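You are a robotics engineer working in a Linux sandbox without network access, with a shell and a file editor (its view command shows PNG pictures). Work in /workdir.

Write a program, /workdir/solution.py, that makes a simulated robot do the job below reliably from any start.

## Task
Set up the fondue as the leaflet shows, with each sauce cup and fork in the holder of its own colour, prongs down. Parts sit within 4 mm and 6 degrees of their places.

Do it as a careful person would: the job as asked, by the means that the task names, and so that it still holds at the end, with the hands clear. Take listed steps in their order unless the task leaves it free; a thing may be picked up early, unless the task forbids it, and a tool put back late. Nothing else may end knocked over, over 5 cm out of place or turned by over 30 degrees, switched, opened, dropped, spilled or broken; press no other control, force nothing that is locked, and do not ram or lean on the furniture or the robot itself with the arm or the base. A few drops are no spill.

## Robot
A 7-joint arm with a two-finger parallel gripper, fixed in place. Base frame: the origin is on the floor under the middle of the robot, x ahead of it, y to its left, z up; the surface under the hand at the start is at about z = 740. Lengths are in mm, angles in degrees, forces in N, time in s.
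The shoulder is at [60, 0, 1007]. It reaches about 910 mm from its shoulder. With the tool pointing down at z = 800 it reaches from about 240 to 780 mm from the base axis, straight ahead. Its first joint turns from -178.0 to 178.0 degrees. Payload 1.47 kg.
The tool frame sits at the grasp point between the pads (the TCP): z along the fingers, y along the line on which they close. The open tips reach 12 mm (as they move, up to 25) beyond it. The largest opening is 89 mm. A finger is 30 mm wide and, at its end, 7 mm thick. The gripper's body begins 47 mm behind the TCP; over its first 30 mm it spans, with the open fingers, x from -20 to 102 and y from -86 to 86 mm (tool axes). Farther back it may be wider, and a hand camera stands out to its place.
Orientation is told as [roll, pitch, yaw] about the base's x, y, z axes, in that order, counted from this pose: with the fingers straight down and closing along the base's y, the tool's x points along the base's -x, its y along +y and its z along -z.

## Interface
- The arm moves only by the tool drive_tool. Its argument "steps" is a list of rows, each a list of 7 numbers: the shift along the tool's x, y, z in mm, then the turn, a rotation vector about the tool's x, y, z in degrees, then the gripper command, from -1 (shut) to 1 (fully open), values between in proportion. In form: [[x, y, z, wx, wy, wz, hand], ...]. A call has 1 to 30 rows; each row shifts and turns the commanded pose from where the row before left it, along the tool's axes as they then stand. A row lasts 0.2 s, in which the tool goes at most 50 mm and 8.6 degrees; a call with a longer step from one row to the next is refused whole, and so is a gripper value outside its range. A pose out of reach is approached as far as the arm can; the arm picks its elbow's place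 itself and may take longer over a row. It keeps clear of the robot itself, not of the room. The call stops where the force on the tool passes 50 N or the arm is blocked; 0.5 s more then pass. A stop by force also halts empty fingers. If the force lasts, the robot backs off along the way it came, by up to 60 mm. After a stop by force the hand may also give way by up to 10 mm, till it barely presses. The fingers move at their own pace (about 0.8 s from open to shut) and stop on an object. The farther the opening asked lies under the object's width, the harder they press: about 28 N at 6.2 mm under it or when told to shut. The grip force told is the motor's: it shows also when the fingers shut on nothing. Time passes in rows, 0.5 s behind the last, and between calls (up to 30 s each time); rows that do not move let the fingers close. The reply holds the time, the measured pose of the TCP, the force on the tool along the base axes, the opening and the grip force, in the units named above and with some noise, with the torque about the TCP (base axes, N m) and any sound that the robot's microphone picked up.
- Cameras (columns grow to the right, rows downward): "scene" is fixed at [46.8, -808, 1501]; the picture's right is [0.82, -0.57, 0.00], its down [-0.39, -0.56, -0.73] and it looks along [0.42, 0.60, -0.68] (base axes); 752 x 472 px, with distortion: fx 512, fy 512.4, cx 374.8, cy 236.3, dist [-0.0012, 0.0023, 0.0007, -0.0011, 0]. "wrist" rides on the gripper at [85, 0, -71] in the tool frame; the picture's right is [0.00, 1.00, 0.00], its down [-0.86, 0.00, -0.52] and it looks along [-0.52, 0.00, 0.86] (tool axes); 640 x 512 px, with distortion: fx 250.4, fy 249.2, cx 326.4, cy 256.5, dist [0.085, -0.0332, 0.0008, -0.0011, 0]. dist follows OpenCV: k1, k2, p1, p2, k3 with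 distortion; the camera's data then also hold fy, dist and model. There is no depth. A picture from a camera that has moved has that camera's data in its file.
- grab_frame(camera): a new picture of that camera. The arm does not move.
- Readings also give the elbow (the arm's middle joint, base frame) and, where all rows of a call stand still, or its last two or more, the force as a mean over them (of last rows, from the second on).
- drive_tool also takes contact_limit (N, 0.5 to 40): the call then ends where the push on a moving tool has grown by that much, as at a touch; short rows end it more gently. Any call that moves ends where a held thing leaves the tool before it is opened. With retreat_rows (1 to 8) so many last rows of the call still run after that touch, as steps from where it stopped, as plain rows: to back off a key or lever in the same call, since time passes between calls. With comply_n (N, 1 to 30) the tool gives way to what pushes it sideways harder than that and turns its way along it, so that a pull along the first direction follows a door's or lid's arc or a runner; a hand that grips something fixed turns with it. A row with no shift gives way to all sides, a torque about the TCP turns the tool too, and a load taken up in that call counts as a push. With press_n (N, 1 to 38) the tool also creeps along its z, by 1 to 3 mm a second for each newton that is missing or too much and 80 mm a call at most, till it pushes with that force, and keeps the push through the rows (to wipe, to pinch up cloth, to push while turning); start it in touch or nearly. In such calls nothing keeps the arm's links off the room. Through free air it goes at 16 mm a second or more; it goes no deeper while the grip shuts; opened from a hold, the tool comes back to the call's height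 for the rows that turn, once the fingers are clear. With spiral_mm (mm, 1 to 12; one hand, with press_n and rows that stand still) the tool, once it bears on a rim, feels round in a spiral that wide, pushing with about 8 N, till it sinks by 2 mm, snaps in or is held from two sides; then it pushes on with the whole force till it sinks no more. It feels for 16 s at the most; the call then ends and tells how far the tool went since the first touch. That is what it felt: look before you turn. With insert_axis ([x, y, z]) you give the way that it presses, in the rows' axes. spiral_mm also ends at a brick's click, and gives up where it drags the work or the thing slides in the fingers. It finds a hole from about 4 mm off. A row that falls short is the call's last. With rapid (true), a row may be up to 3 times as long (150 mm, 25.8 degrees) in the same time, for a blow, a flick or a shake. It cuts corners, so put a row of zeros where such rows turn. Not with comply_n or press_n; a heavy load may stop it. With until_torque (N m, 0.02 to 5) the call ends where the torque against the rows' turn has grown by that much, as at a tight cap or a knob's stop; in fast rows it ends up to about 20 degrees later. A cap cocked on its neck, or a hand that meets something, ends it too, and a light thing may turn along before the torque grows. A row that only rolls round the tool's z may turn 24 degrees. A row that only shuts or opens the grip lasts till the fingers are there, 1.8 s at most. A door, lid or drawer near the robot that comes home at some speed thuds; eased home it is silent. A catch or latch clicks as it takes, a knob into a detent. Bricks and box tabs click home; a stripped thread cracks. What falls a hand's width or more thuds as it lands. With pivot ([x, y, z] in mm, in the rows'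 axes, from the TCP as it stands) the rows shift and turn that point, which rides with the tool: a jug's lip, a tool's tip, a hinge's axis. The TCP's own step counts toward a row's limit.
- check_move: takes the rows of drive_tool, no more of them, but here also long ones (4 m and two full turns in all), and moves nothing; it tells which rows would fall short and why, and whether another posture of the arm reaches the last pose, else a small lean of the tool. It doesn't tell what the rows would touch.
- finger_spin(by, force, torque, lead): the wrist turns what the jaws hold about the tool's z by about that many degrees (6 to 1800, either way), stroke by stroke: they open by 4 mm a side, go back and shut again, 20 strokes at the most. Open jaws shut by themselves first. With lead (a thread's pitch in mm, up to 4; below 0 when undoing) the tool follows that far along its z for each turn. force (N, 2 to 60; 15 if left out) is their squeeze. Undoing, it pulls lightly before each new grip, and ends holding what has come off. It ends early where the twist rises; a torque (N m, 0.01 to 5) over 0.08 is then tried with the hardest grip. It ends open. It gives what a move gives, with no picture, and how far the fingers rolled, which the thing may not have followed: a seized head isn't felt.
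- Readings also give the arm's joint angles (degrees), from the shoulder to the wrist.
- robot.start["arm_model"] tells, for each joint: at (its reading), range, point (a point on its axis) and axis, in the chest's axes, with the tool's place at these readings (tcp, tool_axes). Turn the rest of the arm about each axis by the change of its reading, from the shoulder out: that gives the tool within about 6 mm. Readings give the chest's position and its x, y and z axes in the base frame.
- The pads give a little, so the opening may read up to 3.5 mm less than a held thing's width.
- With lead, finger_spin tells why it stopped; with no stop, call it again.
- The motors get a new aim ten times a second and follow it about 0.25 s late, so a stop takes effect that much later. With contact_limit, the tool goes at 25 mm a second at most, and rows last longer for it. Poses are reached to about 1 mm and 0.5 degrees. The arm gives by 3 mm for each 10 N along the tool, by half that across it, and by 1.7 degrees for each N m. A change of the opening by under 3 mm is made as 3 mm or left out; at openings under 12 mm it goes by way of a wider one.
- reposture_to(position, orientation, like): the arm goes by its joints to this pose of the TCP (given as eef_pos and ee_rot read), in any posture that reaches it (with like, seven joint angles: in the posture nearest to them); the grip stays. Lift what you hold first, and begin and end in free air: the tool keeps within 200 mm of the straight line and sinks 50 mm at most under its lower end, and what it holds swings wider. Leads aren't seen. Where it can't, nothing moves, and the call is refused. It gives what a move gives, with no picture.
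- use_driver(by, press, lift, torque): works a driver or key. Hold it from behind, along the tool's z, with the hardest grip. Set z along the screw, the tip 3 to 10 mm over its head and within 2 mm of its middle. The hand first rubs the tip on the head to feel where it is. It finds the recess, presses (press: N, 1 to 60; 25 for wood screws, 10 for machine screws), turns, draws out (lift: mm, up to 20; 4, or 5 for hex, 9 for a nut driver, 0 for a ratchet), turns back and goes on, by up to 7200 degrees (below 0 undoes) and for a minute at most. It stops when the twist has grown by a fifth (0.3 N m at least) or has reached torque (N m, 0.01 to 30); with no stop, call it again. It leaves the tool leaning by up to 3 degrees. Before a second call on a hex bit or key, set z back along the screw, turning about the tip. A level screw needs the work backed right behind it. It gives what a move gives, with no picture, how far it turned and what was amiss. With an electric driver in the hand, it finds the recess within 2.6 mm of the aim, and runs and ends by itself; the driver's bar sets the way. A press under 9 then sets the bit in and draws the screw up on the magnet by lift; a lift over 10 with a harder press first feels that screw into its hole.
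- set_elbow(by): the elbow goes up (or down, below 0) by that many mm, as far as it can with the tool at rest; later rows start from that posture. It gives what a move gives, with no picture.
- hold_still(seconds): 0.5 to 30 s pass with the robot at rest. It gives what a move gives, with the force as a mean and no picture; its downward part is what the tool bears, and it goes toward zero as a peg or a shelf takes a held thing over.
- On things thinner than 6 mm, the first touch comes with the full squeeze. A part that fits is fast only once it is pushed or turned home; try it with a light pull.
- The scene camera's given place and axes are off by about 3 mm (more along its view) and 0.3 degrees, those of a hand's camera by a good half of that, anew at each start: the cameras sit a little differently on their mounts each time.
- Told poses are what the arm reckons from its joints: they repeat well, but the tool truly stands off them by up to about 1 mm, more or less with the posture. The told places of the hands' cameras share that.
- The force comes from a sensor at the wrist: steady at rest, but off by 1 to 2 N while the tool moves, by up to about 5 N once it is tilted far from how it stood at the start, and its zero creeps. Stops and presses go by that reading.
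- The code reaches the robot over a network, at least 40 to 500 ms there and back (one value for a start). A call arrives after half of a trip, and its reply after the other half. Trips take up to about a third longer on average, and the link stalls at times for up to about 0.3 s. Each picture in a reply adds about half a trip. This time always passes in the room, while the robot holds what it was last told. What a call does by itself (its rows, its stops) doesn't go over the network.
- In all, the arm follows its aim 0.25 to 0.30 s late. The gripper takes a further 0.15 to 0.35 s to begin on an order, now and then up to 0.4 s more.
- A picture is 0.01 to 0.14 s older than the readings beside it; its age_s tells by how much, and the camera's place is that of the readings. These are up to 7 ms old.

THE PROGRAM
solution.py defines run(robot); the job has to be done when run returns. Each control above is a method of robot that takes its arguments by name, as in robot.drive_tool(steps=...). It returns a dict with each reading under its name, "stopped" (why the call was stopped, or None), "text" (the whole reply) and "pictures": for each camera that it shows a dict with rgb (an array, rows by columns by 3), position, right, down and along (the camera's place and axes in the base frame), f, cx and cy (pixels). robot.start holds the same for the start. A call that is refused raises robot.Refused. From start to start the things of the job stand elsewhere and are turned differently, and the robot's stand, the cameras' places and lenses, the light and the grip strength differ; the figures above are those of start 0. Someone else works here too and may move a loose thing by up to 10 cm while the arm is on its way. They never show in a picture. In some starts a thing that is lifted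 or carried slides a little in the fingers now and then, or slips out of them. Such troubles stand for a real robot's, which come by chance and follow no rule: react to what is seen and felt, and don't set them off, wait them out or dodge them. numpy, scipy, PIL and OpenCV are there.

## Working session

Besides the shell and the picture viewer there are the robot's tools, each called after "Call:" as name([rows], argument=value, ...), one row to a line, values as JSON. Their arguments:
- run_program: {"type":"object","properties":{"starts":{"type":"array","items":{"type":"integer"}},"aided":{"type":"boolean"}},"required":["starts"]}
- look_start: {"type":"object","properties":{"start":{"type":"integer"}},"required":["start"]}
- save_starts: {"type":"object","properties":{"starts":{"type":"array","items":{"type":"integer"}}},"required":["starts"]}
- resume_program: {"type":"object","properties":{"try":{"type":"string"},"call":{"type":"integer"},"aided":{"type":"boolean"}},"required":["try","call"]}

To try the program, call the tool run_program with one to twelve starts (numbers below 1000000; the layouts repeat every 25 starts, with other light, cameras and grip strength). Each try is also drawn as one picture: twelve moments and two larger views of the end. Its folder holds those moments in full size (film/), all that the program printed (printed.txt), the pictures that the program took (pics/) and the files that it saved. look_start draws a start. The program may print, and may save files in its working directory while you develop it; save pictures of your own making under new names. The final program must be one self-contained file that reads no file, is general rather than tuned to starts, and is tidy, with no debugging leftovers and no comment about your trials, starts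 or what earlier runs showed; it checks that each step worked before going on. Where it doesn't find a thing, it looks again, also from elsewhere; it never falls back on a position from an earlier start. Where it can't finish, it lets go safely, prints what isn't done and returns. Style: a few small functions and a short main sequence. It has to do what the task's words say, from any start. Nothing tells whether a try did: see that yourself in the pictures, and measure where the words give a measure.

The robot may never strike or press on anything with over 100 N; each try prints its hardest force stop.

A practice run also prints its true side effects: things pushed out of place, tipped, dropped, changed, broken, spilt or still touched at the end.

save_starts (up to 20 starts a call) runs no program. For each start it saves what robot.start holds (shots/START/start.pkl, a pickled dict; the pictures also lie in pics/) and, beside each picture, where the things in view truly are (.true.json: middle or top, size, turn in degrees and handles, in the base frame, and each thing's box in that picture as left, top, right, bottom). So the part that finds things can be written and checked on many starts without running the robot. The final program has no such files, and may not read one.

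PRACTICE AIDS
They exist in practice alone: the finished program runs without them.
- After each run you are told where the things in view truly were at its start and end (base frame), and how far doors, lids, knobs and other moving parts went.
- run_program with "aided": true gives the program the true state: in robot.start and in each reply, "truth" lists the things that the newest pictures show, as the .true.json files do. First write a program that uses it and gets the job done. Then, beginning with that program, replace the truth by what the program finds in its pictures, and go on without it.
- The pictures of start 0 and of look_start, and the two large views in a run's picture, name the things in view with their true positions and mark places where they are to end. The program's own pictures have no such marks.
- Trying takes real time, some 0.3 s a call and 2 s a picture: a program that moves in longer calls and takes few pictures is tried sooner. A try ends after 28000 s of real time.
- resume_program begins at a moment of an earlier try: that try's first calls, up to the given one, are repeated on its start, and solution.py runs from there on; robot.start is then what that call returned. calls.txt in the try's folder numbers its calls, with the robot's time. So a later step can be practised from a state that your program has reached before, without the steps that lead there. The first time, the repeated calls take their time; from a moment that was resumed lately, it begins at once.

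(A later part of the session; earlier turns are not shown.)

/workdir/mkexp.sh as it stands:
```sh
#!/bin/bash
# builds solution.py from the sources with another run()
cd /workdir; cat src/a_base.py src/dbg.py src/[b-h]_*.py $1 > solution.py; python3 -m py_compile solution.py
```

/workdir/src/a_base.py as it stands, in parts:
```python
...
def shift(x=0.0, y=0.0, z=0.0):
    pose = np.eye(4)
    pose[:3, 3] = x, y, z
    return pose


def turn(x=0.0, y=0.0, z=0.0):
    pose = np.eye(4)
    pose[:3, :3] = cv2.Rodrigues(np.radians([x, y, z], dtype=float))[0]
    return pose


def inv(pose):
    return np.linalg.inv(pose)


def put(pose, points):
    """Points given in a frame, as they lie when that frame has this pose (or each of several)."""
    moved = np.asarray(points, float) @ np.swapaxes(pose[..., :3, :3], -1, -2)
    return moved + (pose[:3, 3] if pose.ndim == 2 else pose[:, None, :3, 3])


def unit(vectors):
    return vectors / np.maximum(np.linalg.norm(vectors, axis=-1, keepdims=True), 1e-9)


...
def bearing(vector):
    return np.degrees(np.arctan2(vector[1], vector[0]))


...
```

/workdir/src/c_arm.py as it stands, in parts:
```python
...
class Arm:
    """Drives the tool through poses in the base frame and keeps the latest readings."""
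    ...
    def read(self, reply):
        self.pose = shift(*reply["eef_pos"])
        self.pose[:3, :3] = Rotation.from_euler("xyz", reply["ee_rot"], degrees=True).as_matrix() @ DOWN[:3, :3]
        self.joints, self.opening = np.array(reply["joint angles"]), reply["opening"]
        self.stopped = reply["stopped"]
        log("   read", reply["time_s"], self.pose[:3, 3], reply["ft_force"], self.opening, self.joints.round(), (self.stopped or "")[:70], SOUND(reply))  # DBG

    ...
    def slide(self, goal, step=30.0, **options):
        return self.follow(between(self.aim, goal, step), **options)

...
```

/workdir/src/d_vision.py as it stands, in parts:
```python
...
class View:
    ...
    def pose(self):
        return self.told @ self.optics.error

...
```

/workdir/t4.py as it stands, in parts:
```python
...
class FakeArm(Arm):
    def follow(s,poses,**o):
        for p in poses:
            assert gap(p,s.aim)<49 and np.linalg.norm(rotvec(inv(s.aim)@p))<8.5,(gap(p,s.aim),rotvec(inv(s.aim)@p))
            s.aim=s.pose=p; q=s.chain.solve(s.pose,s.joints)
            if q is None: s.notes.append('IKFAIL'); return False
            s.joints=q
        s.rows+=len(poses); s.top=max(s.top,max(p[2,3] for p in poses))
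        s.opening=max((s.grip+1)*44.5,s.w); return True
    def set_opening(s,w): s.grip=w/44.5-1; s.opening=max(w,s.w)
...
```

```bash
cd /workdir && cat src/g_job.py src/dbg.py
```

```text
# ---------------------------------------------------------------- finding things

SURE, LIKELY = 0.24, 0.08
# Camera stations: place in the slab's frame, heading and tilt of the hand.
OVER_SLAB = [(10, 70, 270, 270, 15), (70, 0, 270, 180, 15), (10, -70, 270, 90, 15)]
OVER_TABLE = [(40, 200, 370, 110, 15), (80, 330, 370, 200, 15), (20, -260, 370, 250, 15), (70, -350, 370, 170, 15)]
OVER_RIM = [(0, 480, 400, 250, 10), (180, 280, 400, 190, 30), (-40, 100, 420, 100, 10), (-40, -100, 420, 260, 10),
            (180, -280, 400, 170, 30), (0, -480, 400, 110, 10)]


def look_from(bench, frame, x, y, z, heading, tilt):
    """A view from a station given in a frame, or from as near to it as the arm gets."""
    tool = frame @ shift(x, y, z) @ turn(z=heading) @ turn(y=tilt) @ DOWN @ shift(*-bench.optics.place[:3, 3])
    inward = np.sign(500 - np.hypot(*tool[:2, 3])) * np.array(polar(1, bearing(tool[:3, 3])))
    tools = (shift(*inward * distance) @ tool for distance in range(0, 400, 25))
    travel(bench, *islice((tool for tool in tools if bench.arm.chain.posture(tool) is not None), 5))
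    return bench.look()


def look_around(bench, point):
    """Views of a point of the table from the robot's side and from both flanks."""
    frame = shift(*point[:2], TABLE) @ turn(z=bearing(point))
    return [look_from(bench, frame, *station) for station in ((-20, 80, 310, 250, 15), (30, 0, 310, 180, 18), (-20, -80, 310, 110, 15))]


def spot(bench, thing, views, middle, reach, fallen=False):
    """Searches the views for the thing as it is laid out, or also as it may have fallen; tells whether it was found."""
    taken = np.array([[0, 0, 0], *(put(other.pose, other.shape.middle()) for other in bench.known(without=thing))])
    for view in views:
        view.hide(bench.bulk(without=thing), -6)
    shape, rest = thing.shape, shift(z=TABLE) @ (np.eye(4) if thing.rest is None else thing.rest)
    level, score = best_of(shape, views, search_level(shape, views, rest, middle, reach), FLAT, taken)
    found = [(level, 1.15 * score)]
    if fallen:
        found += [best_of(shape, views, search_fallen(shape, views, middle, reach), FREE, taken)]
        found += [settle(shape, views, thing.pose, FREE / 3)] if thing.pose is not None else []
    pose, score = max(found, key=last)
    log("  spot", thing.name, len(views), reach, [round(float(f[1]), 2) for f in found], ERR(thing, pose))  # DBG
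    DRAW(views[-1], thing, pose)  # DBG
    if score > SURE:
        thing.pose = pose @ turn(z=bearing(pose[2, :2])) if thing.period == 15 and lean(pose) > 5 else pose
        if pose is level and thing.mount is not None:
            thing.berth = put(pose, thing.mount)
    return score > SURE


def find(bench, part, middle):
    """Looks for the part near a point, and then all over the table."""
    bench.arm.set_opening(89)
    views = look_around(bench, middle)
    if spot(bench, part, views, middle, 170, fallen=True):
        return
    for stations in (OVER_TABLE, OVER_RIM):
        views += [look_from(bench, bench.slab.pose, *station) for station in stations]
        if spot(bench, part, views, bench.slab.pose[:3, 3], 700, fallen=True):
            middle = put(part.pose, part.shape.middle())
            if spot(bench, part, look_around(bench, middle), middle, 120, fallen=True):
                return
    raise Trouble(f"the {part.name} is nowhere to be seen")


def find_slab(bench):
    """Finds the slab; gives the views used."""
    scene = bench.robot.start["pictures"]["scene"]
    middle = np.array(scene["position"]) + np.array(scene["along"]) * (TABLE - scene["position"][2]) / scene["along"][2]
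    views = []
    for aside in (0, 25, -25):
        views.append(look_from(bench, shift(z=TABLE) @ turn(z=bearing(middle) + aside), 560, 0, 400, 180, 18))
        if spot(bench, bench.slab, views, middle, 500):
            return views
    raise Trouble("the slab is nowhere to be seen")


def balance_colours(bench, views):
    """Takes the camera's colour cast from the grey stone of the slab."""
    bare = put(bench.slab.pose, np.r_[circle(SLAB_TOP, 88, count=60), circle(SLAB_TOP, 46, count=30)])
    stone = np.median(np.vstack([view.image[view.cells(view.pixels(bare)[0])] for view in views]), 0)
    bench.optics.balance = stone.mean() / stone


def survey(bench):
    """Finds everything on the table, and how the camera truly sits on the hand."""
    slab, (leaflet, bowl) = bench.slab, bench.others
    unwind(bench)
    views = find_slab(bench)
    balance_colours(bench, views[-1:])
    views += [look_from(bench, slab.pose, *station) for station in OVER_TABLE]
    if not spot(bench, leaflet, views, slab.pose[:3, 3], 600):
        views += [look_from(bench, slab.pose, *station) for station in OVER_RIM]
        spot(bench, leaflet, views, slab.pose[:3, 3], 600)
    close = [views[0]] + [look_from(bench, slab.pose, *station) for station in OVER_SLAB]
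    views += close[1:]
    close[0].free = close[0].hand
    slab.pose = fit(slab.shape, close, slab.pose, (*FLAT, 1.5, 1.5, 2.5, 0.2, 0.2, 0.2), reaches=(6, 4, 3, 2, 2, 1.5))[0]
    log("SLAB", ERR(slab, slab.pose), bench.optics.error[:3, 3], rotvec(bench.optics.error))  # DBG
    balance_colours(bench, close[1:])
    for stations in ([], [], OVER_RIM, []):
        missing = [part for part in bench.parts if part.pose is None]
        views += [look_from(bench, slab.pose, *station) for station in stations if missing]
        for thing in sorted(missing, key=lambda part: -len(part.shape.bulk)) + [bowl] * (bowl.pose is None):
            spot(bench, thing, views, slab.pose[:3, 3], 750)
    for part in bench.parts:
        if part.pose is None:
            find(bench, part, slab.pose[:3, 3])


def refit(bench, thing, view, spread, frame=None):
    """The thing's pose near the noted one in a view, or None if it does not show there."""
    view.hide(bench.bulk(without=thing))
    pose, score = settle(thing.shape, [view], thing.pose, np.array(spread), frame)
    log("  refit", thing.name, score, "moved", (pose - thing.pose)[:3, 3], rotvec(pose @ inv(thing.pose)), ERR(thing, pose))  # DBG
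    DRAW(view, thing, pose)  # DBG
    return pose if score > LIKELY else None


# ---------------------------------------------------------------- the steps

FEELING = [(0, 0), *((1.7, angle) for angle in (0, 180, 60, 240, 120, 300)),
           *((3.4, angle) for angle in (0, 180, 45, 225, 135, 315, 90, 270)), (5.5, 0), (5.5, 180)]


def approach(bench, part):
    """Brings the open hand over the part, as last seen from there; gives the grip."""
    for _ in range(5):
        grip = choose_grip(bench, part)
        planned = part.pose
        bench.arm.set_opening(part.width + 22)
        travel(bench, planned @ grip)
        pose = refit(bench, part, bench.look(), (3, 3, 0.7, 0, 0, 3 if part.period > 15 or lean(planned) > 20 else 0))
        if pose is None:
            find(bench, part, put(planned, part.shape.middle()))
            continue
        part.pose = pose
        if gap(planned @ grip, pose @ grip) < 6:
            return grip
    raise Trouble(f"the {part.name} does not stay in sight")


def lower(arm, tool, beyond=0):
    """Goes level to above the tool pose, then down to it or beyond till a touch; gives the height left above it."""
    arm.slide(shift(z=arm.aim[2, 3] - tool[2, 3]) @ tool)
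    arm.slide(shift(z=-beyond) @ tool, 3 if beyond else 5, contact_limit=4 if beyond else 5)
    return arm.pose[2, 3] - tool[2, 3]


def pick(bench, part):
    arm = bench.arm
    grip = approach(bench, part)
    if lower(arm, part.pose @ grip) > 3:
        raise Trouble(f"the fingers met something beside the {part.name}")
    arm.set_opening(0)
    bench.held, bench.grip = part, inv(part.pose) @ arm.pose
    check_hold(bench)


def holding(bench):
    return bench.held is not None and abs(bench.arm.opening - bench.held.width) < 3


def check_hold(bench):
    if not holding(bench):
        raise Trouble(f"the {bench.held.name} is not in the fingers")


def measure(bench):
    """Sees how the held part lies in the fingers; gives the small shift with which the slab shows from here."""
    part, view = bench.held, bench.look()
    part.pose = view.tool @ inv(bench.grip)
    play = CROSS_PLAY if abs(bench.grip[2, 2]) < 0.6 else part.play
    for _ in range(3):
        before, pose = part.pose, refit(bench, part, view, play, view.tool @ shift(z=12))
        part.pose = before if pose is None else pose
        if gap(before, part.pose) < 4:
            break
    bench.grip = inv(part.pose) @ view.tool
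    pose = refit(bench, bench.slab, view, (1.2, 1.2, 0.5, 0, 0, 0.3))
    return np.eye(4) if pose is None else pose @ inv(bench.slab.pose)


def insert(bench, part):
    """Carries the held part to its seat and feels it in."""
    arm, ground = bench.arm, bench.ground(without=part)
    seats = [seat for _, seat in sorted(turns(bench, ground, part, bench.slab.pose @ part.seat, bench.grip), key=first)[:6]]
    seat = seats[travel(bench, *(seat @ bench.grip for seat in seats))]
    for count, (distance, angle) in enumerate(FEELING):
        check_hold(bench)
        if count % 4 < 2:
            drift = measure(bench)
        tool = drift @ seat @ bench.grip
        height = lower(arm, shift(*polar(distance, angle + bearing(tool[:3, 1]) + 90)) @ tool, part.depth + 3)
        log("  feel", part.name, count, bool(arm.stopped), height)  # DBG
        check_hold(bench)
        if not arm.stopped:
            rise_clear(bench)
        elif height < part.depth:
            return
        else:
            arm.lift(7)
    raise Trouble(f"the {part.name} does not go into its seat")


def release(bench):
    """Opens the fingers and takes the hand up, clear of everything."""
    arm, part = bench.arm, bench.held
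    part.pose, bench.held = arm.pose @ inv(bench.grip), None
    arm.set_opening(part.width + 18)
    rise_clear(bench)


def at_seat(bench, part):
    """Whether the part's noted pose is in its seat. Rods have some play in theirs."""
    error = inv(bench.slab.pose @ part.seat) @ part.pose
    aside = np.hypot(*put(error, [0, 0, min(part.shape.middle()[2], 50)])[:2])
    spin = wrap(bearing(error[:3, 0]), part.period) * (part.period > 15)
    return (aside < 2.4 + part.depth / 2.5 and abs(error[2, 3]) < max(part.depth, 2.8)
            and lean(error) < 2.5 + part.depth / 2 and abs(spin) < 4.5)


def confirm(bench, part):
    """Whether the part shows in its seat, from where the hand is or else from three sides."""
    pose = refit(bench, part, bench.look(), (1.2, 1.2, 1, 1.5, 1.5, 1))
    part.pose = part.pose if pose is None else pose
    log("  confirm", part.name, (inv(bench.slab.pose @ part.seat) @ part.pose)[:3, 3], lean(part.pose), "TRUE", SEATERR(bench, part))  # DBG
    if pose is None or not at_seat(bench, part):
        log("NOTE doubt", part.name)  # DBG
        find(bench, part, put(part.pose, part.shape.middle()))
    return at_seat(bench, part)


def let_go(bench):
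    """Sets down what is still in the fingers, and takes the hand up."""
    if holding(bench):
        bench.arm.slide(shift(z=-200) @ bench.arm.aim, 4, contact_limit=4)
    if bench.held is not None:
        release(bench)
    rise_clear(bench)


def install(bench, part):
    """Puts one part into its seat, starting over where something goes wrong."""
    for _ in range(6):
        log("PART", part.name)  # DBG
        try:
            pick(bench, part)
            insert(bench, part)
            release(bench)
        except (Trouble, bench.robot.Refused) as trouble:
            print(f"{part.name}: {trouble}") if "stopped on its way" not in str(trouble) else 0  # DBG
            #FINAL print(f"{part.name}: {trouble}")
            log("TROUBLE", trouble)  # DBG
            let_go(bench)
            find(bench, part, put(part.pose, part.shape.middle()))
            part.seated = at_seat(bench, part)
        else:
            part.seated = confirm(bench, part)
        if part.seated:
            return
    raise Trouble(f"the {part.name} could not be set in its place")


def run(robot):
    bench = Bench(robot)
    try:
        survey(bench)
        for part in bench.parts:
            install(bench, part)
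    except (Trouble, robot.Refused) as trouble:
        print(f"Stopped: {trouble}.")
        let_go(bench)
    bench.arm.lift(80)
    bench.look()  # DBG
    for part in bench.parts: log("END", part.name, SEATERR(bench, part))  # DBG
    left = [part.name for part in bench.parts if not part.seated]
    print("Not done: " + ", ".join(left) if left else "The fondue is set up.")
np.set_printoptions(precision=1, suppress=True, linewidth=200)
_LOG = open("log.txt", "w")
_TRUTH = []
_N = [0]
_LAST = {}
_CUR = ["-", "-"]
def log(*a):
    if a[0] == "PART": _CUR[:] = a[1], _CUR[0]
    print(*[round(float(x), 2) if isinstance(x, (float, np.floating)) else x for x in a], file=_LOG, flush=True)
def SOUND(reply):
    return " ".join(l for l in reply.get("text", "").split("\n") if "sound" in l.lower() or "thud" in l)[:80]
def TRUTH(reply):
    _N[0] += 1
    _TRUTH[:] = reply.get("truth", [])
    log("  look", _N[0])
    for t in _TRUTH:
        if "leg" in t["name"]: continue
        old = _LAST.get(t["name"])
        if old is not None and np.linalg.norm(np.subtract(old, t["centre"])) > 2.5 and _CUR[0] not in t["name"] and _CUR[1] not in t["name"]: log("NOTE moved", t["name"], old, t["centre"])
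        _LAST[t["name"]] = t["centre"]
def _true(thing, c):
    T = [t for t in _TRUTH if thing.name in t["name"]]
    return min(T, key=lambda t: np.linalg.norm(c - t["centre"])) if T else None
def _centre(thing, pose):
    h = {"slab": 88, "burner cup": 17.6, "fuel tin": 32.5, "burner crown": 17, "iron leg": 105, "pot ring": 16, "fondue pot": 74, "splash guard": 32}.get(thing.name, 220 if "fork" in thing.name else 36)
    return put(pose, [0, 0, h / 2])
def _off(thing, pose):
    c = _centre(thing, pose); t = _true(thing, c)
    if t is None: return None, None
    e = np.array(t["centre"], float)
    if "ring" in thing.name: e[:2] -= polar(10.5, t["yaw"] + 90)
    return c - e, t
def ERR(thing, pose):
    d, t = _off(thing, pose)
    return "" if t is None else f"err {d} tilt {lean(pose):.1f}/{t['tilt']}"
def SEATERR(bench, part):
    d, t = _off(part, bench.slab.pose @ part.seat)
    return "" if t is None else f"{-d} tilt {t['tilt']} yaw {wrap(t['yaw'] - bearing(bench.slab.pose[:3, 0])):.0f}"
def DRAW(view, thing, pose):
    import pickle
    with open("fits.pkl", "ab") as f:
        pickle.dump((_N[0], thing.name, pose, view.optics.error, view.optics.balance, view.told), f)
```

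View /workdir/start0/pics/000_scene.png

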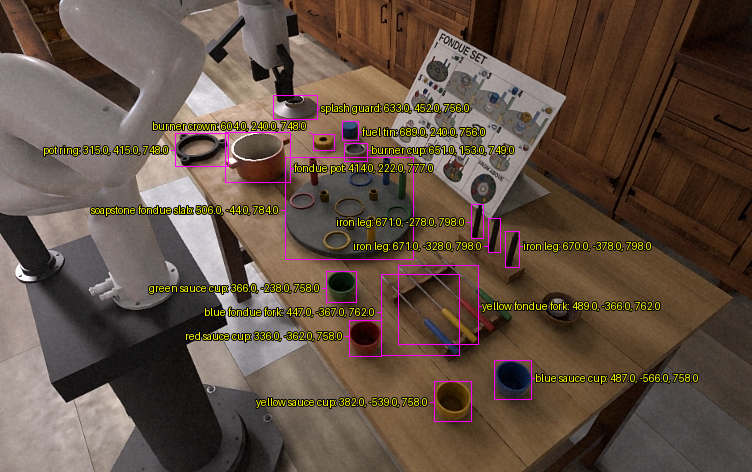

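```bash
cd /workdir && ls runs | tail -30; ls runs/023* | head -30; cat summ.py; cat drops.py; cat dev.py; cat dv.py; cat t4.py
```

```text
008_start121
008_start123
009_start0
010_start0
011_start0
012_start0
013_start0
014_start200
014_start201
015_start200
016_start201
017_start201
018_start201
019_start201
020_start202
020_start203
020_start204
020_start205
020_start206
020_start207
021_start208
021_start209
022_start208
022_start209
022_start210
022_start211
023_start212
023_start213
024_start214
024_start215
runs/023_start212:
calls.txt
film
film.png
fits.pkl
log.txt
pics
printed.txt
solution.py

runs/023_start213:
calls.txt
film
film.png
fits.pkl
log.txt
pics
printed.txt
solution.py
import sys,glob,re
# short account of the unusual lines in the logs of a run number
for d in sorted(glob.glob(f'runs/{sys.argv[1]}_*')):
    L=open(d+'/log.txt').read().split('\n'); print('==',d); part=''
    for i,l in enumerate(L):
        if l.startswith('PART'): part=l[5:]
        s=None
        if re.match('TROUBLE|DROP|LOST|  REFUSED|NOTE',l): s=l
        elif l.startswith('  feel') and not re.search(r' 0 True',l): s=l
        elif l.startswith('  spot') and part: s=l
        elif l.startswith('   read') and ('left the' in l or 'thud' in l or 'sound' in l.lower()): s=l
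        elif l.startswith('  refit') and part:
            m=re.search(r'moved \[(.*?)\] \[(.*?)\]( err \[(.*?)\])?',l); f=lambda t:max(abs(float(x)) for x in t.split())
            if (m.group(4) and f(m.group(4))>2.9) or (f(m.group(1))>2.5 and 'fork' not in l): s=l
        elif l.startswith('END') and '[' in l:
            m=re.search(r'\[(.*?)\]',l)
            if max(abs(float(x)) for x in m.group(1).split())>(7.5 if 'fork' in l else 2.5): s=l
        if s: print(i,part[:12],'|',re.sub(' +',' ',s)[:170])
import sys,glob,re
for d in sorted(glob.glob(f'runs/{sys.argv[1]}_*')):
    print('==',d); out=''; prev=None
    for l in open(d+'/log.txt').read().split('\n'):
        l=re.sub(' +',' ',l).strip(); s=None
        if l.startswith('DROP'): m=re.match(r'DROP (.*?) (\d+) (\d+) \[(.*)\]',l); s=f'\n{m[1][:14]} {m[2]}/{m[3]} z{float(m[4].split()[2]):.0f}:'
        elif l.startswith('spot') and out: m=re.match(r'spot .*? (\d+) (\d+) (\[.*?\])( err (\[.*\]) tilt (.*))?',l); s=f' S{m[1]}{m[3]}'.replace(', ','/').replace('0.','.')+(f' e{max(abs(float(x)) for x in m[5][1:-1].split()):.0f} t{m[6]}' if m[4] else '')
        elif l.startswith('plan') and out: s=' p'+''.join(l.split()[-2:])
        elif l.startswith('TROUBLE') and 'on its way' not in l: s=' !'+' '.join(l.split()[-9:])[:22]
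        elif l.startswith('feel') and out: s=f' f{float(l.split()[-1]):.0f}'
        elif l.startswith('confirm') and out: s=' C'
        elif l.startswith(('LOST','NOTE doubt','NOTE st','NOTE unw')) and out: s=' '+l[:10]
        if s and (s not in out.split('\n')[-1] or s.startswith((' f',' C','\n'))) : out+=s
    print(out)
import glob, json, pickle, time, sys, os
for f in ('a_base','b_shapes','c_arm','d_vision','e_bench','f_plan','g_job'): exec(compile(open(f'/workdir/src/{f}.py').read(),f,'exec'))
from geo import load
from mont import mont
np.set_printoptions(precision=2,suppress=True,linewidth=200)
def log(*a): pass
SOUND=TRUTH=ERR=DRAW=SEATERR=log
def truth(n): return json.load(open(f'/workdir/shots/{n%25}/pics/000_scene.true.json'))['things']
def optics_for(d):
    o=Optics.__new__(Optics); o.place=np.eye(4); o.place[:3,3]=85,0,-71; o.place[:3,:3]=np.array([[0,1,0],[-.8571,0,-.5152],[-.5152,0,.8571]]).T
    o.error,o.balance=np.eye(4),np.ones(3); return o
def overlay(view,items,crop=None,sc=2,gain=1.3,mask=False):
    im=np.clip(255*(view.lens['rgb'][:,:,::-1]/255*gain)**0.8,0,255).astype(np.uint8)
    if mask: im[cv2.Canny((view.free<4999).astype(np.uint8)*255,50,100)>0]=(0,0,255)
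    o=np.zeros(2); size=(640*sc,512*sc)
    if crop is not None: o=view.pixels(np.array(crop[0],float))[0]-crop[1]; size=(2*crop[1]*sc,)*2
    im=cv2.warpAffine(im,np.array([[sc,0,-sc*o[0]],[0,sc,-sc*o[1]]]),tuple(map(int,size)),flags=cv2.INTER_CUBIC)
    for shape,pose in items:
        _,Q,_,seen=view.contour(shape,pose[None])
        for q in Q[seen]: cv2.circle(im,tuple(np.round((q-o)*sc*16).astype(int).tolist()),20,(255,255,0),-1,cv2.LINE_AA,4)
    return im
from dev import *
def run_views(d):
    """look number -> picture file"""
    fs=sorted(glob.glob(f'runs/{d}/pics/*_wrist.png'))
    return fs
def fits(d):
    out=[]
    with open(f'runs/{d}/fits.pkl','rb') as f:
        while True:
            try: out.append(pickle.load(f))
            except EOFError: return out
def view_of(d,n,opening):
    F=[f for f in fits(d) if f[0]<=n][-1]
    o=optics_for(d); o.error,o.balance=F[3],F[4]
    return View(load(run_views(d)[n]),o,opening)
def bright(im,g=1.3): return np.clip(255*(im/255*g)**0.8,0,255).astype(np.uint8)
RUNS1=['014_start200','014_start201']+[f'020_start20{i}' for i in range(2,8)]
def in_hand(d,name):
    F=fits(d); return [f for f,g in zip(F,F[1:]) if name in f[1] and g[1]=='slab' and g[0]==f[0]]
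from dev import *
import dev
LEAF={1:(259,19,6),3:(274,-81,-3),5:(242,-2,5),6:(203,-26,-1),10:(275,-49,-4),11:(271,25,-4),14:(261,-28,3),17:(296,-90,-4),18:(270,25,-3),19:(267,8,7),21:(236,-11,-1),23:(304,-109,-3)}
class FakeArm(Arm):
    def follow(s,poses,**o):
        for p in poses:
            assert gap(p,s.aim)<49 and np.linalg.norm(rotvec(inv(s.aim)@p))<8.5,(gap(p,s.aim),rotvec(inv(s.aim)@p))
            s.aim=s.pose=p; q=s.chain.solve(s.pose,s.joints)
            if q is None: s.notes.append('IKFAIL'); return False
            s.joints=q
        s.rows+=len(poses); s.top=max(s.top,max(p[2,3] for p in poses))
        s.opening=max((s.grip+1)*44.5,s.w); return True
    def set_opening(s,w): s.grip=w/44.5-1; s.opening=max(w,s.w)
    def swing(s,goal): s.aim=s.pose=goal; s.joints=s.chain.posture(goal); s.notes.append('UNW'); return True
def world(n):
    class R: start=pickle.load(open(f'shots/{n}/start.pkl','rb')); Refused=KeyError
    b=Bench(R); b.arm=FakeArm(R); b.arm.notes=[]; b.arm.w=0; b.arm.rows=0; b.arm.top=0; T=truth(n)
    S=b.slab.pose=shift(*T[0]['centre'][:2],740)@turn(z=T[0]['yaw']+90)
    u,v,a=LEAF.get(n,(235,-20,0) if n not in (4,8) else (250,-90,0)); b.others[0].pose=S@shift(u,v)@turn(z=a)
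    used=set(); F={t['name']:t for t in T if 'fork' in t['name']}
    for p in b.parts:
        if 'fork' in p.name:
            c0,c1=[np.array(F[k+' fondue fork']['centre']) for k in('blue','yellow')]; c=c0+(c1-c0)*['blue','yellow','red','green'].index(p.name.split()[0])
            p.pose=shift(*c)@turn(z=F['blue fondue fork']['yaw']+90)@shift(x=110)@turn(y=-90)
        else:
            i=next(i for i,t in enumerate(T) if t['name']==p.name and i not in used); used.add(i); t=T[i]
            p.pose=shift(*t['centre'][:2],t['foot_top_z'][0])@turn(z=t['yaw']+90*('pot' not in p.name or 'ring' in p.name))@shift(x=-10.5*('ring' in p.name))
        if p.mount is not None: p.berth=put(p.pose,p.mount)
    return b
def job(n):
    b=world(n); a=b.arm; out=f'{n}:'; t0=time.time(); b.look=lambda:None
    unwind(b); a.notes=[]
    try:
        for st in OVER_TABLE+OVER_SLAB: look_from(b,b.slab.pose,*st)
    except Trouble as e: out+=' SURVEY '+str(e)
    out+=str(a.notes)
    for p in b.parts:
        a.notes=[]
        try:
            g=choose_grip(b,p); a.w=0; a.set_opening(p.width+22); travel(b,p.pose@g); a.slide(p.pose@g); a.w=p.width; a.set_opening(0); b.held,b.grip=p,g
            opts=sorted(turns(b,b.ground(p),p,b.slab.pose@p.seat,g),key=first)[:6]; a.top=0
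            i=travel(b,*(s@g for c,s in opts)); a.slide(opts[i][1]@g); q=a.joints
            p.pose=b.slab.pose@p.seat; b.held=None; a.w=0; a.set_opening(p.width+18); top=a.top; rise_clear(b)
            k=[i for i,x in enumerate(p.grips) if x is g][0]
            if k>1 or i or opts[i][0]>1.5+2*('fork' in p.name) or a.notes or abs(q[2])>25 or (len(sys.argv)>1): out+=f' {p.name[:3]}{p.name[-2:]} g{k} t{i} {opts[i][0]:.1f} {a.notes or ""} top{top:.0f} j3={q[2]:.0f};'
        except Trouble as e: out+=f' !!{p.name[:9]} {str(e)[9:20]} {b.held is not None};'; b.held=None
        p.pose=b.slab.pose@p.seat
    return out+f' rows={a.rows} t={time.time()-t0:.0f}'
if __name__=='__main__':
    from multiprocessing import Pool
    cv2.setNumThreads(0)
    for r in Pool(2).imap(job,[int(x) for x in sys.argv[1:]] or range(25)): print(r,flush=True)
```

View /workdir/runs/023_start212/film.png

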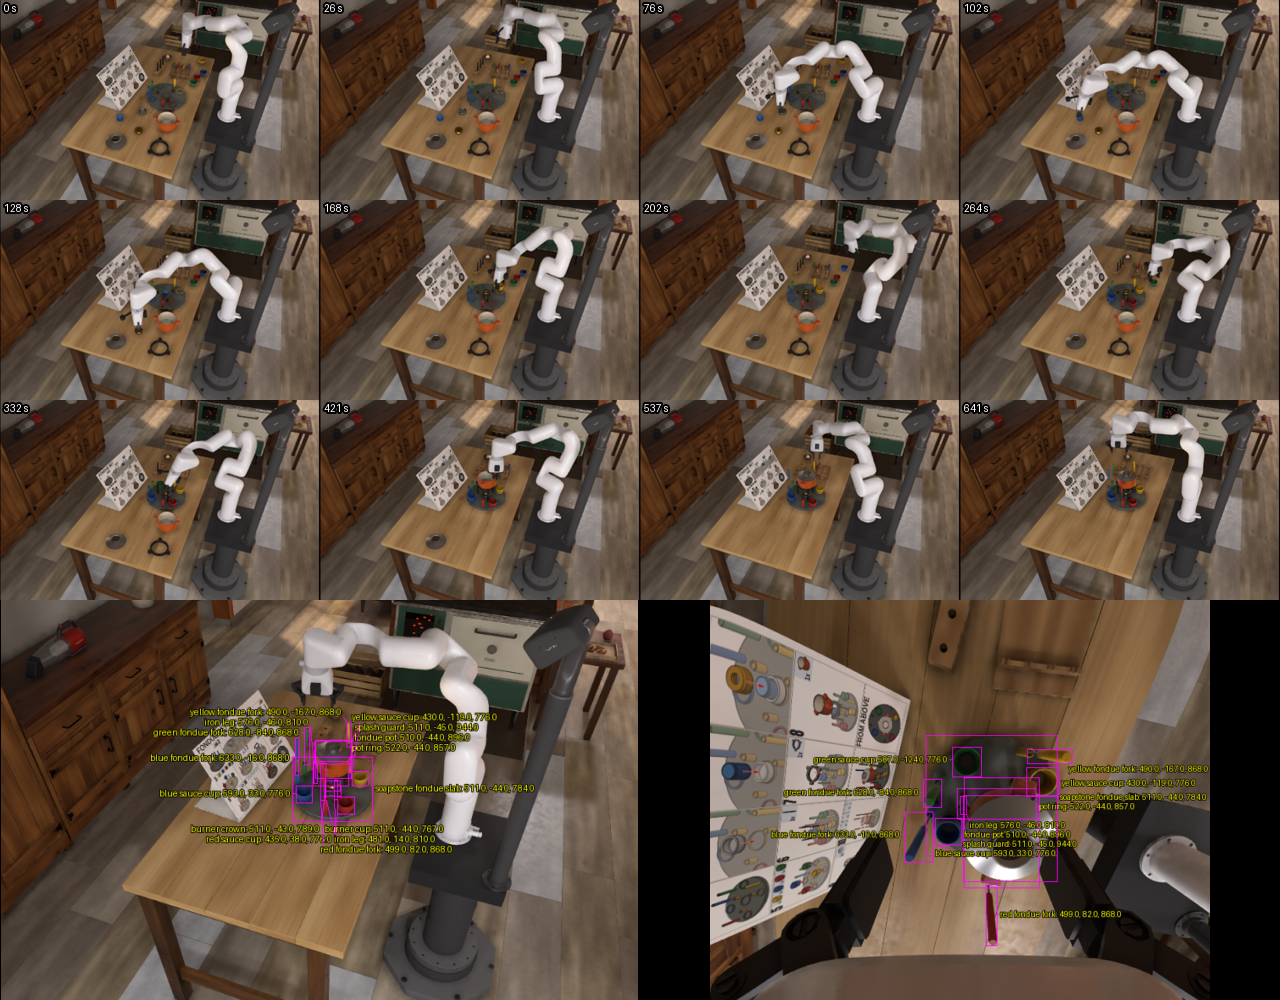

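```bash
cd /workdir && grep -h "^END.*fork" runs/02[0-3]*/log.txt | sed 's/ fondue fork//' | awk '{$1="";print}' | head -60; cat runs/023_start212/printed.txt
```

```text
 blue [2.5 7.2 0. ] tilt 4 yaw -78
 yellow [0.6 0.2 0. ] tilt 0 yaw 72
 red
 green
 blue [ 2.9 -0.9 -0.2] tilt 0 yaw -79
 yellow [ 4.9 -68.6 -121.2] tilt 90 yaw 121
 red
 green
 blue [2.7 5. 0.1] tilt 3 yaw -65
 yellow [-1.7 -1.6 0.1] tilt 1 yaw 74
 red
 green
 blue [ 3.9 2. -0.4] tilt 3 yaw -80
 yellow [ 2.7 -2.3 -0.4] tilt 2 yaw 53
 red
 green
 blue [-3.8 -4.1 -0.4] tilt 3 yaw -92
 yellow [ 4.6 -1.9 -0.4] tilt 2 yaw 76
 red
 green
 blue [ 3.1 -5.3 0.3] tilt 4 yaw -80
 yellow [ 4.5 -2.4 0.3] tilt 2 yaw 53
 red
 green
 blue [-1.4 -4. -0. ] tilt 1 yaw -77
 yellow [-0.8 -0.3 -0. ] tilt 0 yaw 75
 red
 green
 blue [ 0.7 -4.1 -0. ] tilt 2 yaw -80
 yellow [-4.9 1.4 -0. ] tilt 2 yaw 72
 red
 green
 blue [-4.4 -3.2 -0. ] tilt 3 yaw -80
 yellow [ 5.1 0.6 -0. ] tilt 3 yaw 75
 red
 green
 blue [3.5 2.2 0. ] tilt 3 yaw -80
 yellow [ 4. -1.9 0. ] tilt 2 yaw 72
 red
 green
 blue [-1.4 -4.2 -0. ] tilt 2 yaw -78
 yellow [-3.3 -2.1 -0. ] tilt 2 yaw 58
 red
 green
 blue [-1.4 0.4 0. ] tilt 0 yaw -80
 yellow [ 5.6 -0.1 0. ] tilt 3 yaw 74
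 red
 green
 blue [ 4. 1.8 -0. ] tilt 2 yaw -77
 yellow [ 1.1 3. -0. ] tilt 2 yaw 71
 red
 green
The fondue is set up.
```

```bash
cd /workdir && cat exp_common.py; grep -n "PART blue fondue" -A42 runs/023_start212/log.txt | cut -c1-200; tail -90 runs/023_start212/calls.txt | cut -c1-150 | head -40
```

```text
def ext(w): return 12+np.sqrt(55**2-(35.465-(88.9-w)/2)**2)-42.04
class X:
    def __init__(s,robot):
        s.r=robot; s.a=Arm(robot)
    def go(s,T):
        a=s.a; q=a.chain.posture(T)
        angles = Rotation.from_matrix(T[:3, :3] @ DOWN[:3, :3]).as_euler("xyz", degrees=True)
        a.read(s.r.reposture_to(position=T[:3,3].tolist(),orientation=angles.tolist(),like=q.tolist())); a.aim=T
    def pic(s,tag='',cam='wrist'):
        r=s.r.grab_frame(camera=cam); log('pic',tag,[(t['name'],t['centre'],t['yaw'],t['tilt']) for t in r.get('truth',[]) if tag and tag in t['name']])
    def pick(s,name,P,grip,w,op,H=920):
        a=s.a; log('PICK',name); T=P@grip; up=shift(z=H-T[2,3])@T
        s.go(up); a.set_opening(op); s.pic(name); a.slide(shift(z=25)@T); a.slide(T,10); a.set_opening(0); a.slide(shift(z=25)@T,10); a.slide(up); s.pic(name)
    def place(s,name,P,grip,op,depth,H=920,spi=3.5,over=3):
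        a=s.a; log('PLACE',name); T=P@grip; up=shift(z=H-T[2,3])@T
        s.go(up); s.pic(name); a.slide(shift(z=depth+8)@T); s.pic(name); log('target',T[:3,3])
        ok=a.slide(shift(z=-over)@T,3,contact_limit=5); log('off',a.pose[:3,3]-T[:3,3]); s.pic(name)
        if a.pose[2,3]-T[2,3]>spi:
            a.follow([a.aim]*3,press_n=10,spiral_mm=3); log('spiral',a.pose[:3,3]-T[:3,3]); a.aim=a.pose; s.pic(name)
        a.set_opening(op); a.slide(up); s.pic(name)
def G(tip,w,yaw,y=0,x=0,pitch=0): return turn(z=yaw)@shift(x,y,tip)@turn(y=pitch)@shift(z=ext(w))@DOWN
516:PART blue fondue fork
517-  plan blue fondue fork 4.07
518-   read 458.6 [ 511.7  -45.  1003.2] [-0.1, 0.3, -0.4] 34.1 [-132.   28.  131.  134.  -28.   47.   16.]  
519-  predict [-79.  51.  39.  83. -23.  68.  45.]
520-  route 26 top 1009.26 [ 444.3 -433.5  817.4] [620.7 -44.3 141.6   0.  -15. ]
521-   read 464.7 [ 445.3 -432.9  817.6] [-0.1, 0.4, -0.1] 34.1 [-80.  48.  41.  82. -21.  73.  45.]  
522-   off 26 [1.  0.6 0.2] [0.1 0.1 0.4]
523-  look 52
524-  refit blue fondue fork 0.41 moved [ 2.  -0.4  0.1] [-0.   0.  -0.5] err [-0.4  0.1  0.1] tilt 90.0/90
525-   read 466.2 [ 445.8 -434.3  817.6] [-0.1, 0.3, -0.1] 34.1 [-80.  48.  40.  82. -21.  73.  45.]  
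526-   off 1 [ 0.8 -0.3  0.1] [0.1 0.1 0.2]
527-   read 468.5 [ 445.1 -434.1  779.2] [0.0, 0.3, 0.1] 34.1 [-79.  51.  38.  83. -22.  68.  46.]  
528-   off 8 [ 0.1 -0.1  0.1] [ 0.   0.  -0.4]
529-   read 470.1 [ 445.1 -434.1  779.3] [0.1, 0.2, -0.2] 11.5 [-79.  51.  38.  83. -22.  68.  46.]  
530-  predict [ 11.  48.  19.  78. -73. 109. 135.]
531-  route 42 top 1009.41 [ 635.2    0.8 1008.6] [635.2   0.1  87.5  -0.4  75. ]
532-   read 477.2 [ 671.9 -118.8  897.5] [-0.2, 0.3, -0.4] 11.5 [-26.  36.  30.  86. -44.  69. 109.]  
533-   off 30 [-1.7 -0.6  0.5] [ 0.  -0.4 -0.1]
534-   read 480.4 [ 633.9    1.6 1009. ] [0.1, 0.1, -0.3] 11.5 [ 11.  41.  20.  76. -74. 113. 127.]  
535-   off 12 [-1.3  0.8  0.4] [-0.1 -0.2  0. ]
536-  look 53
537-  refit blue fondue fork 0.27 moved [1.6 0.1 0.4] [ 0.  -0.6  0. ] err [-0.1  1.3  0.7] tilt 0.8/1
538-  refit slab 0.07 moved [1.2 1.3 0. ] [0.  0.  0.3] err [1.6 1.5 0. ] tilt 0.0/0
539-   read 482.2 [ 634.5    0.2 1008.8] [0.0, 0.2, -0.4] 11.5 [ 11.  42.  20.  76. -74. 113. 126.]  
540-   off 1 [-0.7 -0.6 -0. ] [-0.1 -0.3  0.1]
541-   read 489.2 [634.7   0.4 922.2] [-0.4, 0.0, 0.3] 11.5 [ 12.  48.  18.  78. -72. 109. 134.] stopped in row 30: the force on the tool changed by as much as was ask 
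542-   off 30 [-0.5 -0.4  3.1] [-0.1 -0.2  0.1]
543-  feel blue fondue fork 0 True 1.08
544-   read 490.5 [634.7   0.4 922.2] [-0.4, 0.0, 0.1] 29.5 [ 12.  48.  18.  78. -72. 109. 134.]  
545-   read 492.1 [ 634.     0.1 1018.9] [0.2, 0.2, -0.2] 29.5 [ 13.  40.  17.  76. -72. 112. 125.]  
546-   off 4 [-0.7 -0.3 -0. ] [0.1 0.  0. ]
547-  look 54
548-  refit blue fondue fork 0.43 moved [ 0.6  1.3 -0.1] [ 0.1 -0.3 -0.4] err [1.2 0.3 1.1] tilt 0.5/0
549-  confirm blue fondue fork [0.8 0.5 1.1] 0.53 TRUE [-1.4  0.4  0. ] tilt 0 yaw -80
550-PART yellow fondue fork
551-  plan yellow fondue fork 3.98
552-   read 494.3 [ 634.1    0.  1018.6] [0.1, 0.3, -0.3] 33.6 [ 13.  40.  17.  76. -73. 112. 125.]  
553-  predict [-59.  49.  15.  76.  -3.  68.  37.]
554-  route 27 top 1018.92 [ 485.7 -427.8  815.2] [647.3 -41.4 138.4   0.  -15. ]
555-   read 500.6 [ 484.8 -427.9  815.4] [0.2, 0.0, 0.5] 33.6 [-59.  47.  16.  75.  -3.  72.  38.]  
556-   off 27 [-0.9 -0.1  0.2] [ 0.2 -0.1  0. ]
557-  look 55
558-  refit yellow fondue fork 0.25 moved [ 1.3 -1.2  0.5] [ 0.  -0.  -0.4] err [-0.3 -1.1  0.5] tilt 90.0/90
187 426.8 s drive_tool
188 433.8 s drive_tool
189 434.9 s drive_tool
190 435.1 s grab_frame
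191 436.3 s drive_tool
192 438.3 s drive_tool
193 440.4 s drive_tool
194 447.3 s drive_tool
195 448.5 s drive_tool
196 448.7 s grab_frame
197 450.3 s drive_tool
198 453.3 s drive_tool
199 455.0 s drive_tool
200 456.4 s drive_tool
201 456.6 s grab_frame
202 458.6 s drive_tool
203 464.7 s drive_tool
204 465.0 s grab_frame
205 466.2 s drive_tool
206 468.5 s drive_tool
207 470.1 s drive_tool
208 477.2 s drive_tool
209 480.4 s drive_tool
210 480.6 s grab_frame
211 482.2 s drive_tool
212 489.2 s drive_tool
213 490.5 s drive_tool
214 492.1 s drive_tool
215 492.4 s grab_frame
216 494.3 s drive_tool
217 500.6 s drive_tool
218 500.9 s grab_frame
219 502.1 s drive_tool
220 504.4 s drive_tool
221 506.0 s drive_tool
222 513.1 s drive_tool
223 515.9 s drive_tool
224 516.1 s grab_frame
225 517.7 s drive_tool
226 524.7 s drive_tool
```

```bash
cd /workdir && cat > exp_fork.py <<'EOF'


def run(robot):
    import pickle
    arm = Arm.__new__(Arm); arm.robot = robot; arm.grip = -1.0; arm.read(robot.start); arm.aim = arm.pose
    def see():
        r = robot.grab_frame(camera="wrist")
        t = [t for t in r["truth"] if "blue fondue" in t["name"]][0]
        return t
    t = see(); print(t)
    c0 = np.array(t["centre"]); T0 = arm.pose.copy()
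    ey = unit(T0[:3, 1] * [1, 1, 0]); ex = np.cross(ey, [0, 0, 1])
    foot = shift(c0[0], c0[1], 758) @ turn(z=bearing(ex))
    def rel(t): return (put(inv(foot), t["centre"])[:2]).round(1), t["tilt"]
    roll0 = np.degrees(np.arcsin(T0[2, 1]))
    print("roll0", roll0)
    for d in (0, 0.3, 0.6, 0.9, 1.2, -0.3, -0.6, -0.9, -1.2, 0):
        arm.grip = -1.0
        goal = foot @ turn(x=d - roll0) @ inv(foot) @ T0
        arm.slide(shift(z=5) @ goal)
        for _ in range(2):
            arm.follow([arm.aim @ inv(arm.pose) @ shift(z=5) @ goal])
        arm.slide(shift(z=-9) @ arm.aim, 2, contact_limit=2)
        p = arm.pose.copy(); a = see()
        arm.set_opening(30); robot.hold_still(seconds=1.5); b = see()
        print(d, "roll %.2f" % np.degrees(np.arcsin(p[2, 1])), "tcp", put(inv(foot), p[:3, 3]), "held", rel(a), "free", rel(b))
        arm.set_opening(0)
EOF
./mkexp.sh exp_fork.py
```

```text
(no output)
```

Call:
resume_program(try="023_start212", call=212, aided=true)

```text
start 212: the program ran to its end; ended at 595 s after 91 calls; force stops 0; side effects: fondue fork blue is still touched; picture: runs/025_start212/film.png
truly, at the start (base frame, mm): soapstone fondue slab middle [511.0, -44.0, 784.0], turned -92.0 degrees; burner cup middle [614.0, 163.0, 749.0], turned -81.0 degrees; fuel tin middle [730.0, 272.0, 756.0], turned 57.0 degrees; burner crown middle [570.0, 332.0, 748.0], turned 92.0 degrees; iron leg middle [670.0, -304.0, 798.0], turned -96.0 degrees; iron leg middle [665.0, -354.0, 798.0], turned -96.0 degrees; iron leg middle [660.0, -404.0, 798.0], turned -96.0 degrees; pot ring middle [406.0, 425.0, 748.0], turned -45.0 degrees; fondue pot middle [416.0, 227.0, 777.0], turned 2.0 degrees; splash guard middle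 [669.0, 456.0, 756.0], turned 100.0 degrees; green sauce cup middle [356.0, -248.0, 758.0], turned -91.0 degrees; red sauce cup middle [348.0, -323.0, 758.0], turned -90.0 degrees; blue sauce cup middle [315.0, -401.0, 758.0], turned -33.0 degrees; yellow sauce cup middle [368.0, -569.0, 758.0], turned -172.0 degrees; blue fondue fork middle [439.0, -381.0, 762.0], turned 7.0 degrees; yellow fondue fork middle [480.0, -375.0, 762.0], turned 7.0 degrees
truly, at the end (base frame, mm): soapstone fondue slab middle [511.0, -44.0, 784.0], turned -92.0 degrees; burner cup middle [511.0, -44.0, 767.0], turned -95.0 degrees; burner crown middle [511.0, -43.0, 789.0], turned 64.0 degrees; iron leg middle [481.0, 14.0, 810.0], turned -25.0 degrees; iron leg middle [576.0, -46.0, 810.0], turned -15.0 degrees; pot ring middle [522.0, -44.0, 857.0], turned -92.0 degrees; fondue pot middle [510.0, -44.0, 896.0], turned -92.0 degrees; splash guard middle [511.0, -45.0, 944.0], turned 67.0 degrees; green sauce cup middle [587.0, -124.0, 776.0], turned -50.0 degrees; red sauce cup middle [435.0, 38.0, 776.0], turned -26.0 degrees; blue sauce cup middle [592.0, 33.0, 776.0], turned 8.0 degrees; yellow sauce cup middle [430.0, -119.0, 776.0], turned -127.0 degrees; blue fondue fork middle [634.0, -10.0, 868.0], turned -70.0 degrees; yellow fondue fork middle [480.0, -375.0, 762.0], turned 7.0 degrees; red fondue fork middle [521.0, -370.0, 762.0], turned 7.0 degrees; green fondue fork middle [564.0, -365.0, 762.0], turned -173.0 degrees
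{'name': 'blue fondue fork', 'centre': [634.0, -16.0, 868.0], 'size': [12.0, 12.0, 220.0], 'yaw': -82.0, 'tilt': 0, 'foot_top_z': [758.0, 978.0]}
roll0 -0.051089054606223025
0 roll -0.10 tcp [ 16.1   0.  164.1] held (array([-1., -0.]), 0) free (array([ 6.1, -2.8]), 4)
0.3 roll 0.41 tcp [ 16.2  -1.2 164.3] held (array([ 6. , -0.8]), 3) free (array([ 6. , -0.8]), 3)
0.6 roll 0.34 tcp [ 16.2  -1.6 164.1] held (array([ 5. , -0.8]), 3) free (array([ 6. , -0.8]), 4)
0.9 roll 0.94 tcp [ 16.5  -2.  164.3] held (array([ 6. , -0.8]), 4) free (array([ 6. , -0.8]), 4)
1.2 roll 1.17 tcp [ 16.4  -3.  164.3] held (array([ 6.1, -1.8]), 4) free (array([ 6.1, -2.8]), 4)
-0.3 roll 0.03 tcp [ 16.7   0.2 164.7] held (array([6. , 0.2]), 4) free (array([6. , 1.2]), 4)
-0.6 roll -0.77 tcp [ 16.5   1.  165.2] held (array([6. , 0.2]), 4) free (array([6. , 1.2]), 4)
-0.9 roll -1.09 tcp [ 16.8   2.7 168.2] held (array([6.9, 2.3]), 4) free (array([6. , 1.2]), 4)
-1.2 roll -1.19 tcp [ 16.    3.1 169. ] held (array([5.9, 2.2]), 4) free (array([5.9, 2.2]), 4)
0 roll 0.03 tcp [ 17.5   0.2 168.7] held (array([5. , 0.2]), 3) free (array([ 6.1, -2.8]), 4)
```

Call:
save_starts(starts=[212,213])

```text
shots/212: start.pkl, pics/000_scene.true.json, pics/000_wrist.true.json
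shots/213: start.pkl, pics/000_scene.true.json, pics/000_wrist.true.json
```

```bash
cd /workdir && tail -4 runs/023_start212/calls.txt; tail -4 runs/023_start213/calls.txt; grep -n "^SLAB" runs/023_start21*/log.txt; grep -h "refit.*fork" runs/02[23]*/log.txt | grep -v "tilt [89][0-9]" | cut -c1-130 | head -50
```

```text
273 637.2 s drive_tool
274 637.4 s grab_frame
275 640.7 s drive_tool
276 640.9 s grab_frame
261 556.4 s drive_tool
262 556.5 s grab_frame
263 558.1 s drive_tool
264 558.2 s grab_frame
runs/023_start212/log.txt:48:SLAB err [ 0.4  0.2 -0. ] tilt 0.0/0 [-1.2  0.1 -0.7] [-0.1  0.1  0.2]
runs/023_start213/log.txt:48:SLAB err [ 0.2 -0.   0. ] tilt 0.0/0 [ 1.2  1.5 -0.9] [ 0.  -0.   0.1]
  refit blue fondue fork 0.26 moved [ 0.4  0.2 -0.2] [ 0.2 -0.3  0. ] err [ 1.1 -0.1 -0.5] tilt 0.6/0
  refit blue fondue fork 0.45 moved [0.8 3.4 0.9] [ 2.3  0.4 -0.2] err [0.2 2.2 0.2] tilt 2.2/2
  refit yellow fondue fork 0.37 moved [ 0.8 -1.1  0.5] [-0.2 -0.1 -0. ] err [-0.2 -0.9 -0.1] tilt 0.3/0
  refit yellow fondue fork 0.34 moved [ 0.5 -2.1  0.4] [-1.  -2.6 -0.1] err [-0.2 -1.6  1.1] tilt 2.7/2
  refit red fondue fork 0.35 moved [-1.6 -0.6  0.1] [ 0.  -0.  -0.1] 
  refit red fondue fork 0.28 moved [-0.6  0.9 -0.2] [ 0.3  0.3 -0. ] 
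  refit red fondue fork 0.27 moved [ 8.2  0.1 -0. ] [-0.3 -5.1  0.1] 
  refit green fondue fork 0.34 moved [-1.  -0.5 -0.2] [-0.  -0.  -0.3] 
  refit green fondue fork 0.25 moved [ 0.3 -0.4 -0.3] [-0.2  0.   0.1] 
  refit green fondue fork 0.24 moved [ 4.4 -0.3  0.1] [-0.3 -3.7 -0.2] 
  refit blue fondue fork 0.26 moved [0.1 0.2 1. ] [ 0.1 -0.1  0. ] err [-0.7  1.5  0.3] tilt 0.3/0
  refit blue fondue fork 0.37 moved [0.4 3.3 0.4] [ 1.7 -2.8 -0.1] err [0.  2.5 1.2] tilt 3.3/3
  refit yellow fondue fork 0.38 moved [ 0.7 -0.6  1.1] [-0.2 -0.3 -0. ] err [-0.5  0.4  0.5] tilt 0.5/0
  refit yellow fondue fork 0.42 moved [-1.9 -2.9  0.7] [-1.1  3.  -0.1] err [-0.9 -1.3  1.8] tilt 3.2/3
  refit red fondue fork 0.27 moved [ 0.1 -0.8  0.1] [-0.  -0.  -0.3] 
  refit red fondue fork 0.28 moved [-0.2 -0.2  1.2] [-0.2  0.1 -0. ] 
  refit red fondue fork 0.26 moved [0.4 0.7 0.1] [ 1.4 -0.8 -0. ] 
  refit green fondue fork 0.3 moved [ 0.3 -1.3  0.4] [ 0.   0.  -0.4] 
  refit green fondue fork 0.28 moved [1.3 0.6 0.8] [ 0.1 -0.2  0.1] 
  refit green fondue fork 0.28 moved [-1.3  2.5 -0. ] [ 1.2  0.7 -0.1] 
  refit green fondue fork 0.0 moved [ 1.5  0.9 -0.2] [-0.   0.  -0.5] 
  refit green fondue fork 0.24 moved [ 0.2 -0.4 -0. ] [-0.  0. -0.] 
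  refit green fondue fork 0.23 moved [-0.2  1.7  0.7] [ 0.8 -0.1 -0. ] 
  refit green fondue fork 0.27 moved [-9.2  1.8  1.1] [1.3 5.  0.2] 
  refit blue fondue fork 0.26 moved [ 0.3  1.4 -0.4] [ 0.4 -0.1  0. ] err [ 0.9  0.9 -0. ] tilt 0.3/0
  refit blue fondue fork 0.28 moved [-3.8 -3.2 -0.1] [-2.6  3.3  0. ] err [-1.2 -0.6 -0.7] tilt 4.2/3
  refit yellow fondue fork 0.4 moved [-0.5 -2.6 -0.6] [-0.9  0.3 -0.1] err [ 0.5 -1.5 -0.2] tilt 1.1/0
  refit yellow fondue fork 0.39 moved [ 1.   2.5 -0.1] [ 0.7 -0.3 -0. ] err [ 0.1 -0.1 -0.6] tilt 0.9/1
  refit yellow fondue fork 0.43 moved [-1.6  1.8  0. ] [1.7 2.5 1.1] err [-0.   1.2 -0.5] tilt 2.9/2
  refit red fondue fork 0.34 moved [ 0.5 -0.1 -0.1] [ 0.   0.  -0.2] 
  refit red fondue fork 0.43 moved [-1.3  0.9 -1.1] [0.6 0.6 0.1] 
  refit red fondue fork 0.35 moved [ 1.5 -1.2  0.7] [ 0.7 -2.2  0.1] 
  refit green fondue fork 0.35 moved [ 0.2 -0.   0.1] [-0.   0.  -0.4] 
  refit green fondue fork 0.35 moved [ 1.2  0.1 -0.5] [-0.1 -0.4 -0. ] 
  refit green fondue fork 0.42 moved [2.4 0.8 0.9] [ 0.  -3.  -0.1] 
  refit blue fondue fork 0.34 moved [-0.3  1.7 -0.9] [ 0.6 -0.  -0.1] err [-1.3  1.6 -1. ] tilt 0.7/1
  refit blue fondue fork 0.4 moved [-0.8  1.2  0.1] [ 2.2 -0.8 -0.1] err [-1.5  1.8 -0.7] tilt 2.5/2
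  refit yellow fondue fork 0.42 moved [-0.1 -0.8  0. ] [-0.2 -0.  -0. ] err [-0.8 -1.4  0.2] tilt 0.1/0
  refit yellow fondue fork 0.27 moved [4.5 0.  0.5] [ 1.  -3.5 -0. ] err [1.6 0.7 0.4] tilt 4.0/2
  refit red fondue fork 0.34 moved [ 0.1 -1.   0.4] [-0.   0.  -0.4] 
  refit red fondue fork 0.42 moved [-1.9  1.9 -0.6] [0.5 0.7 0.1] 
  refit red fondue fork 0.42 moved [ 0.7 -1.   0.3] [-2.8 -0.5  0.1] 
  refit green fondue fork 0.4 moved [ 1.2 -1.   0.6] [ 0.   0.  -1.1] 
  refit green fondue fork 0.38 moved [-0.3 -1.7 -0.6] [-0.3 -0.3  0. ] 
  refit green fondue fork 0.53 moved [-0.6 -0.3 -0.3] [-0.2  0.3  0. ] 
  refit blue fondue fork 0.27 moved [1.6 0.1 0.4] [ 0.  -0.6  0. ] err [-0.1  1.3  0.7] tilt 0.8/1
  refit blue fondue fork 0.43 moved [ 0.6  1.3 -0.1] [ 0.1 -0.3 -0.4] err [1.2 0.3 1.1] tilt 0.5/0
  refit yellow fondue fork 0.41 moved [0.1 0.4 0.4] [0.1 0.1 0.1] err [-1.3 -0.6 -0.3] tilt 0.3/0
  refit yellow fondue fork 0.44 moved [-2.2 -1.4  1. ] [-0.1  3.3 -0.6] err [-2.2 -0.8  1.3] tilt 3.6/3
  refit red fondue fork 0.28 moved [1.3 0.2 0.2] [-0.  -0.  -0.8] 
```

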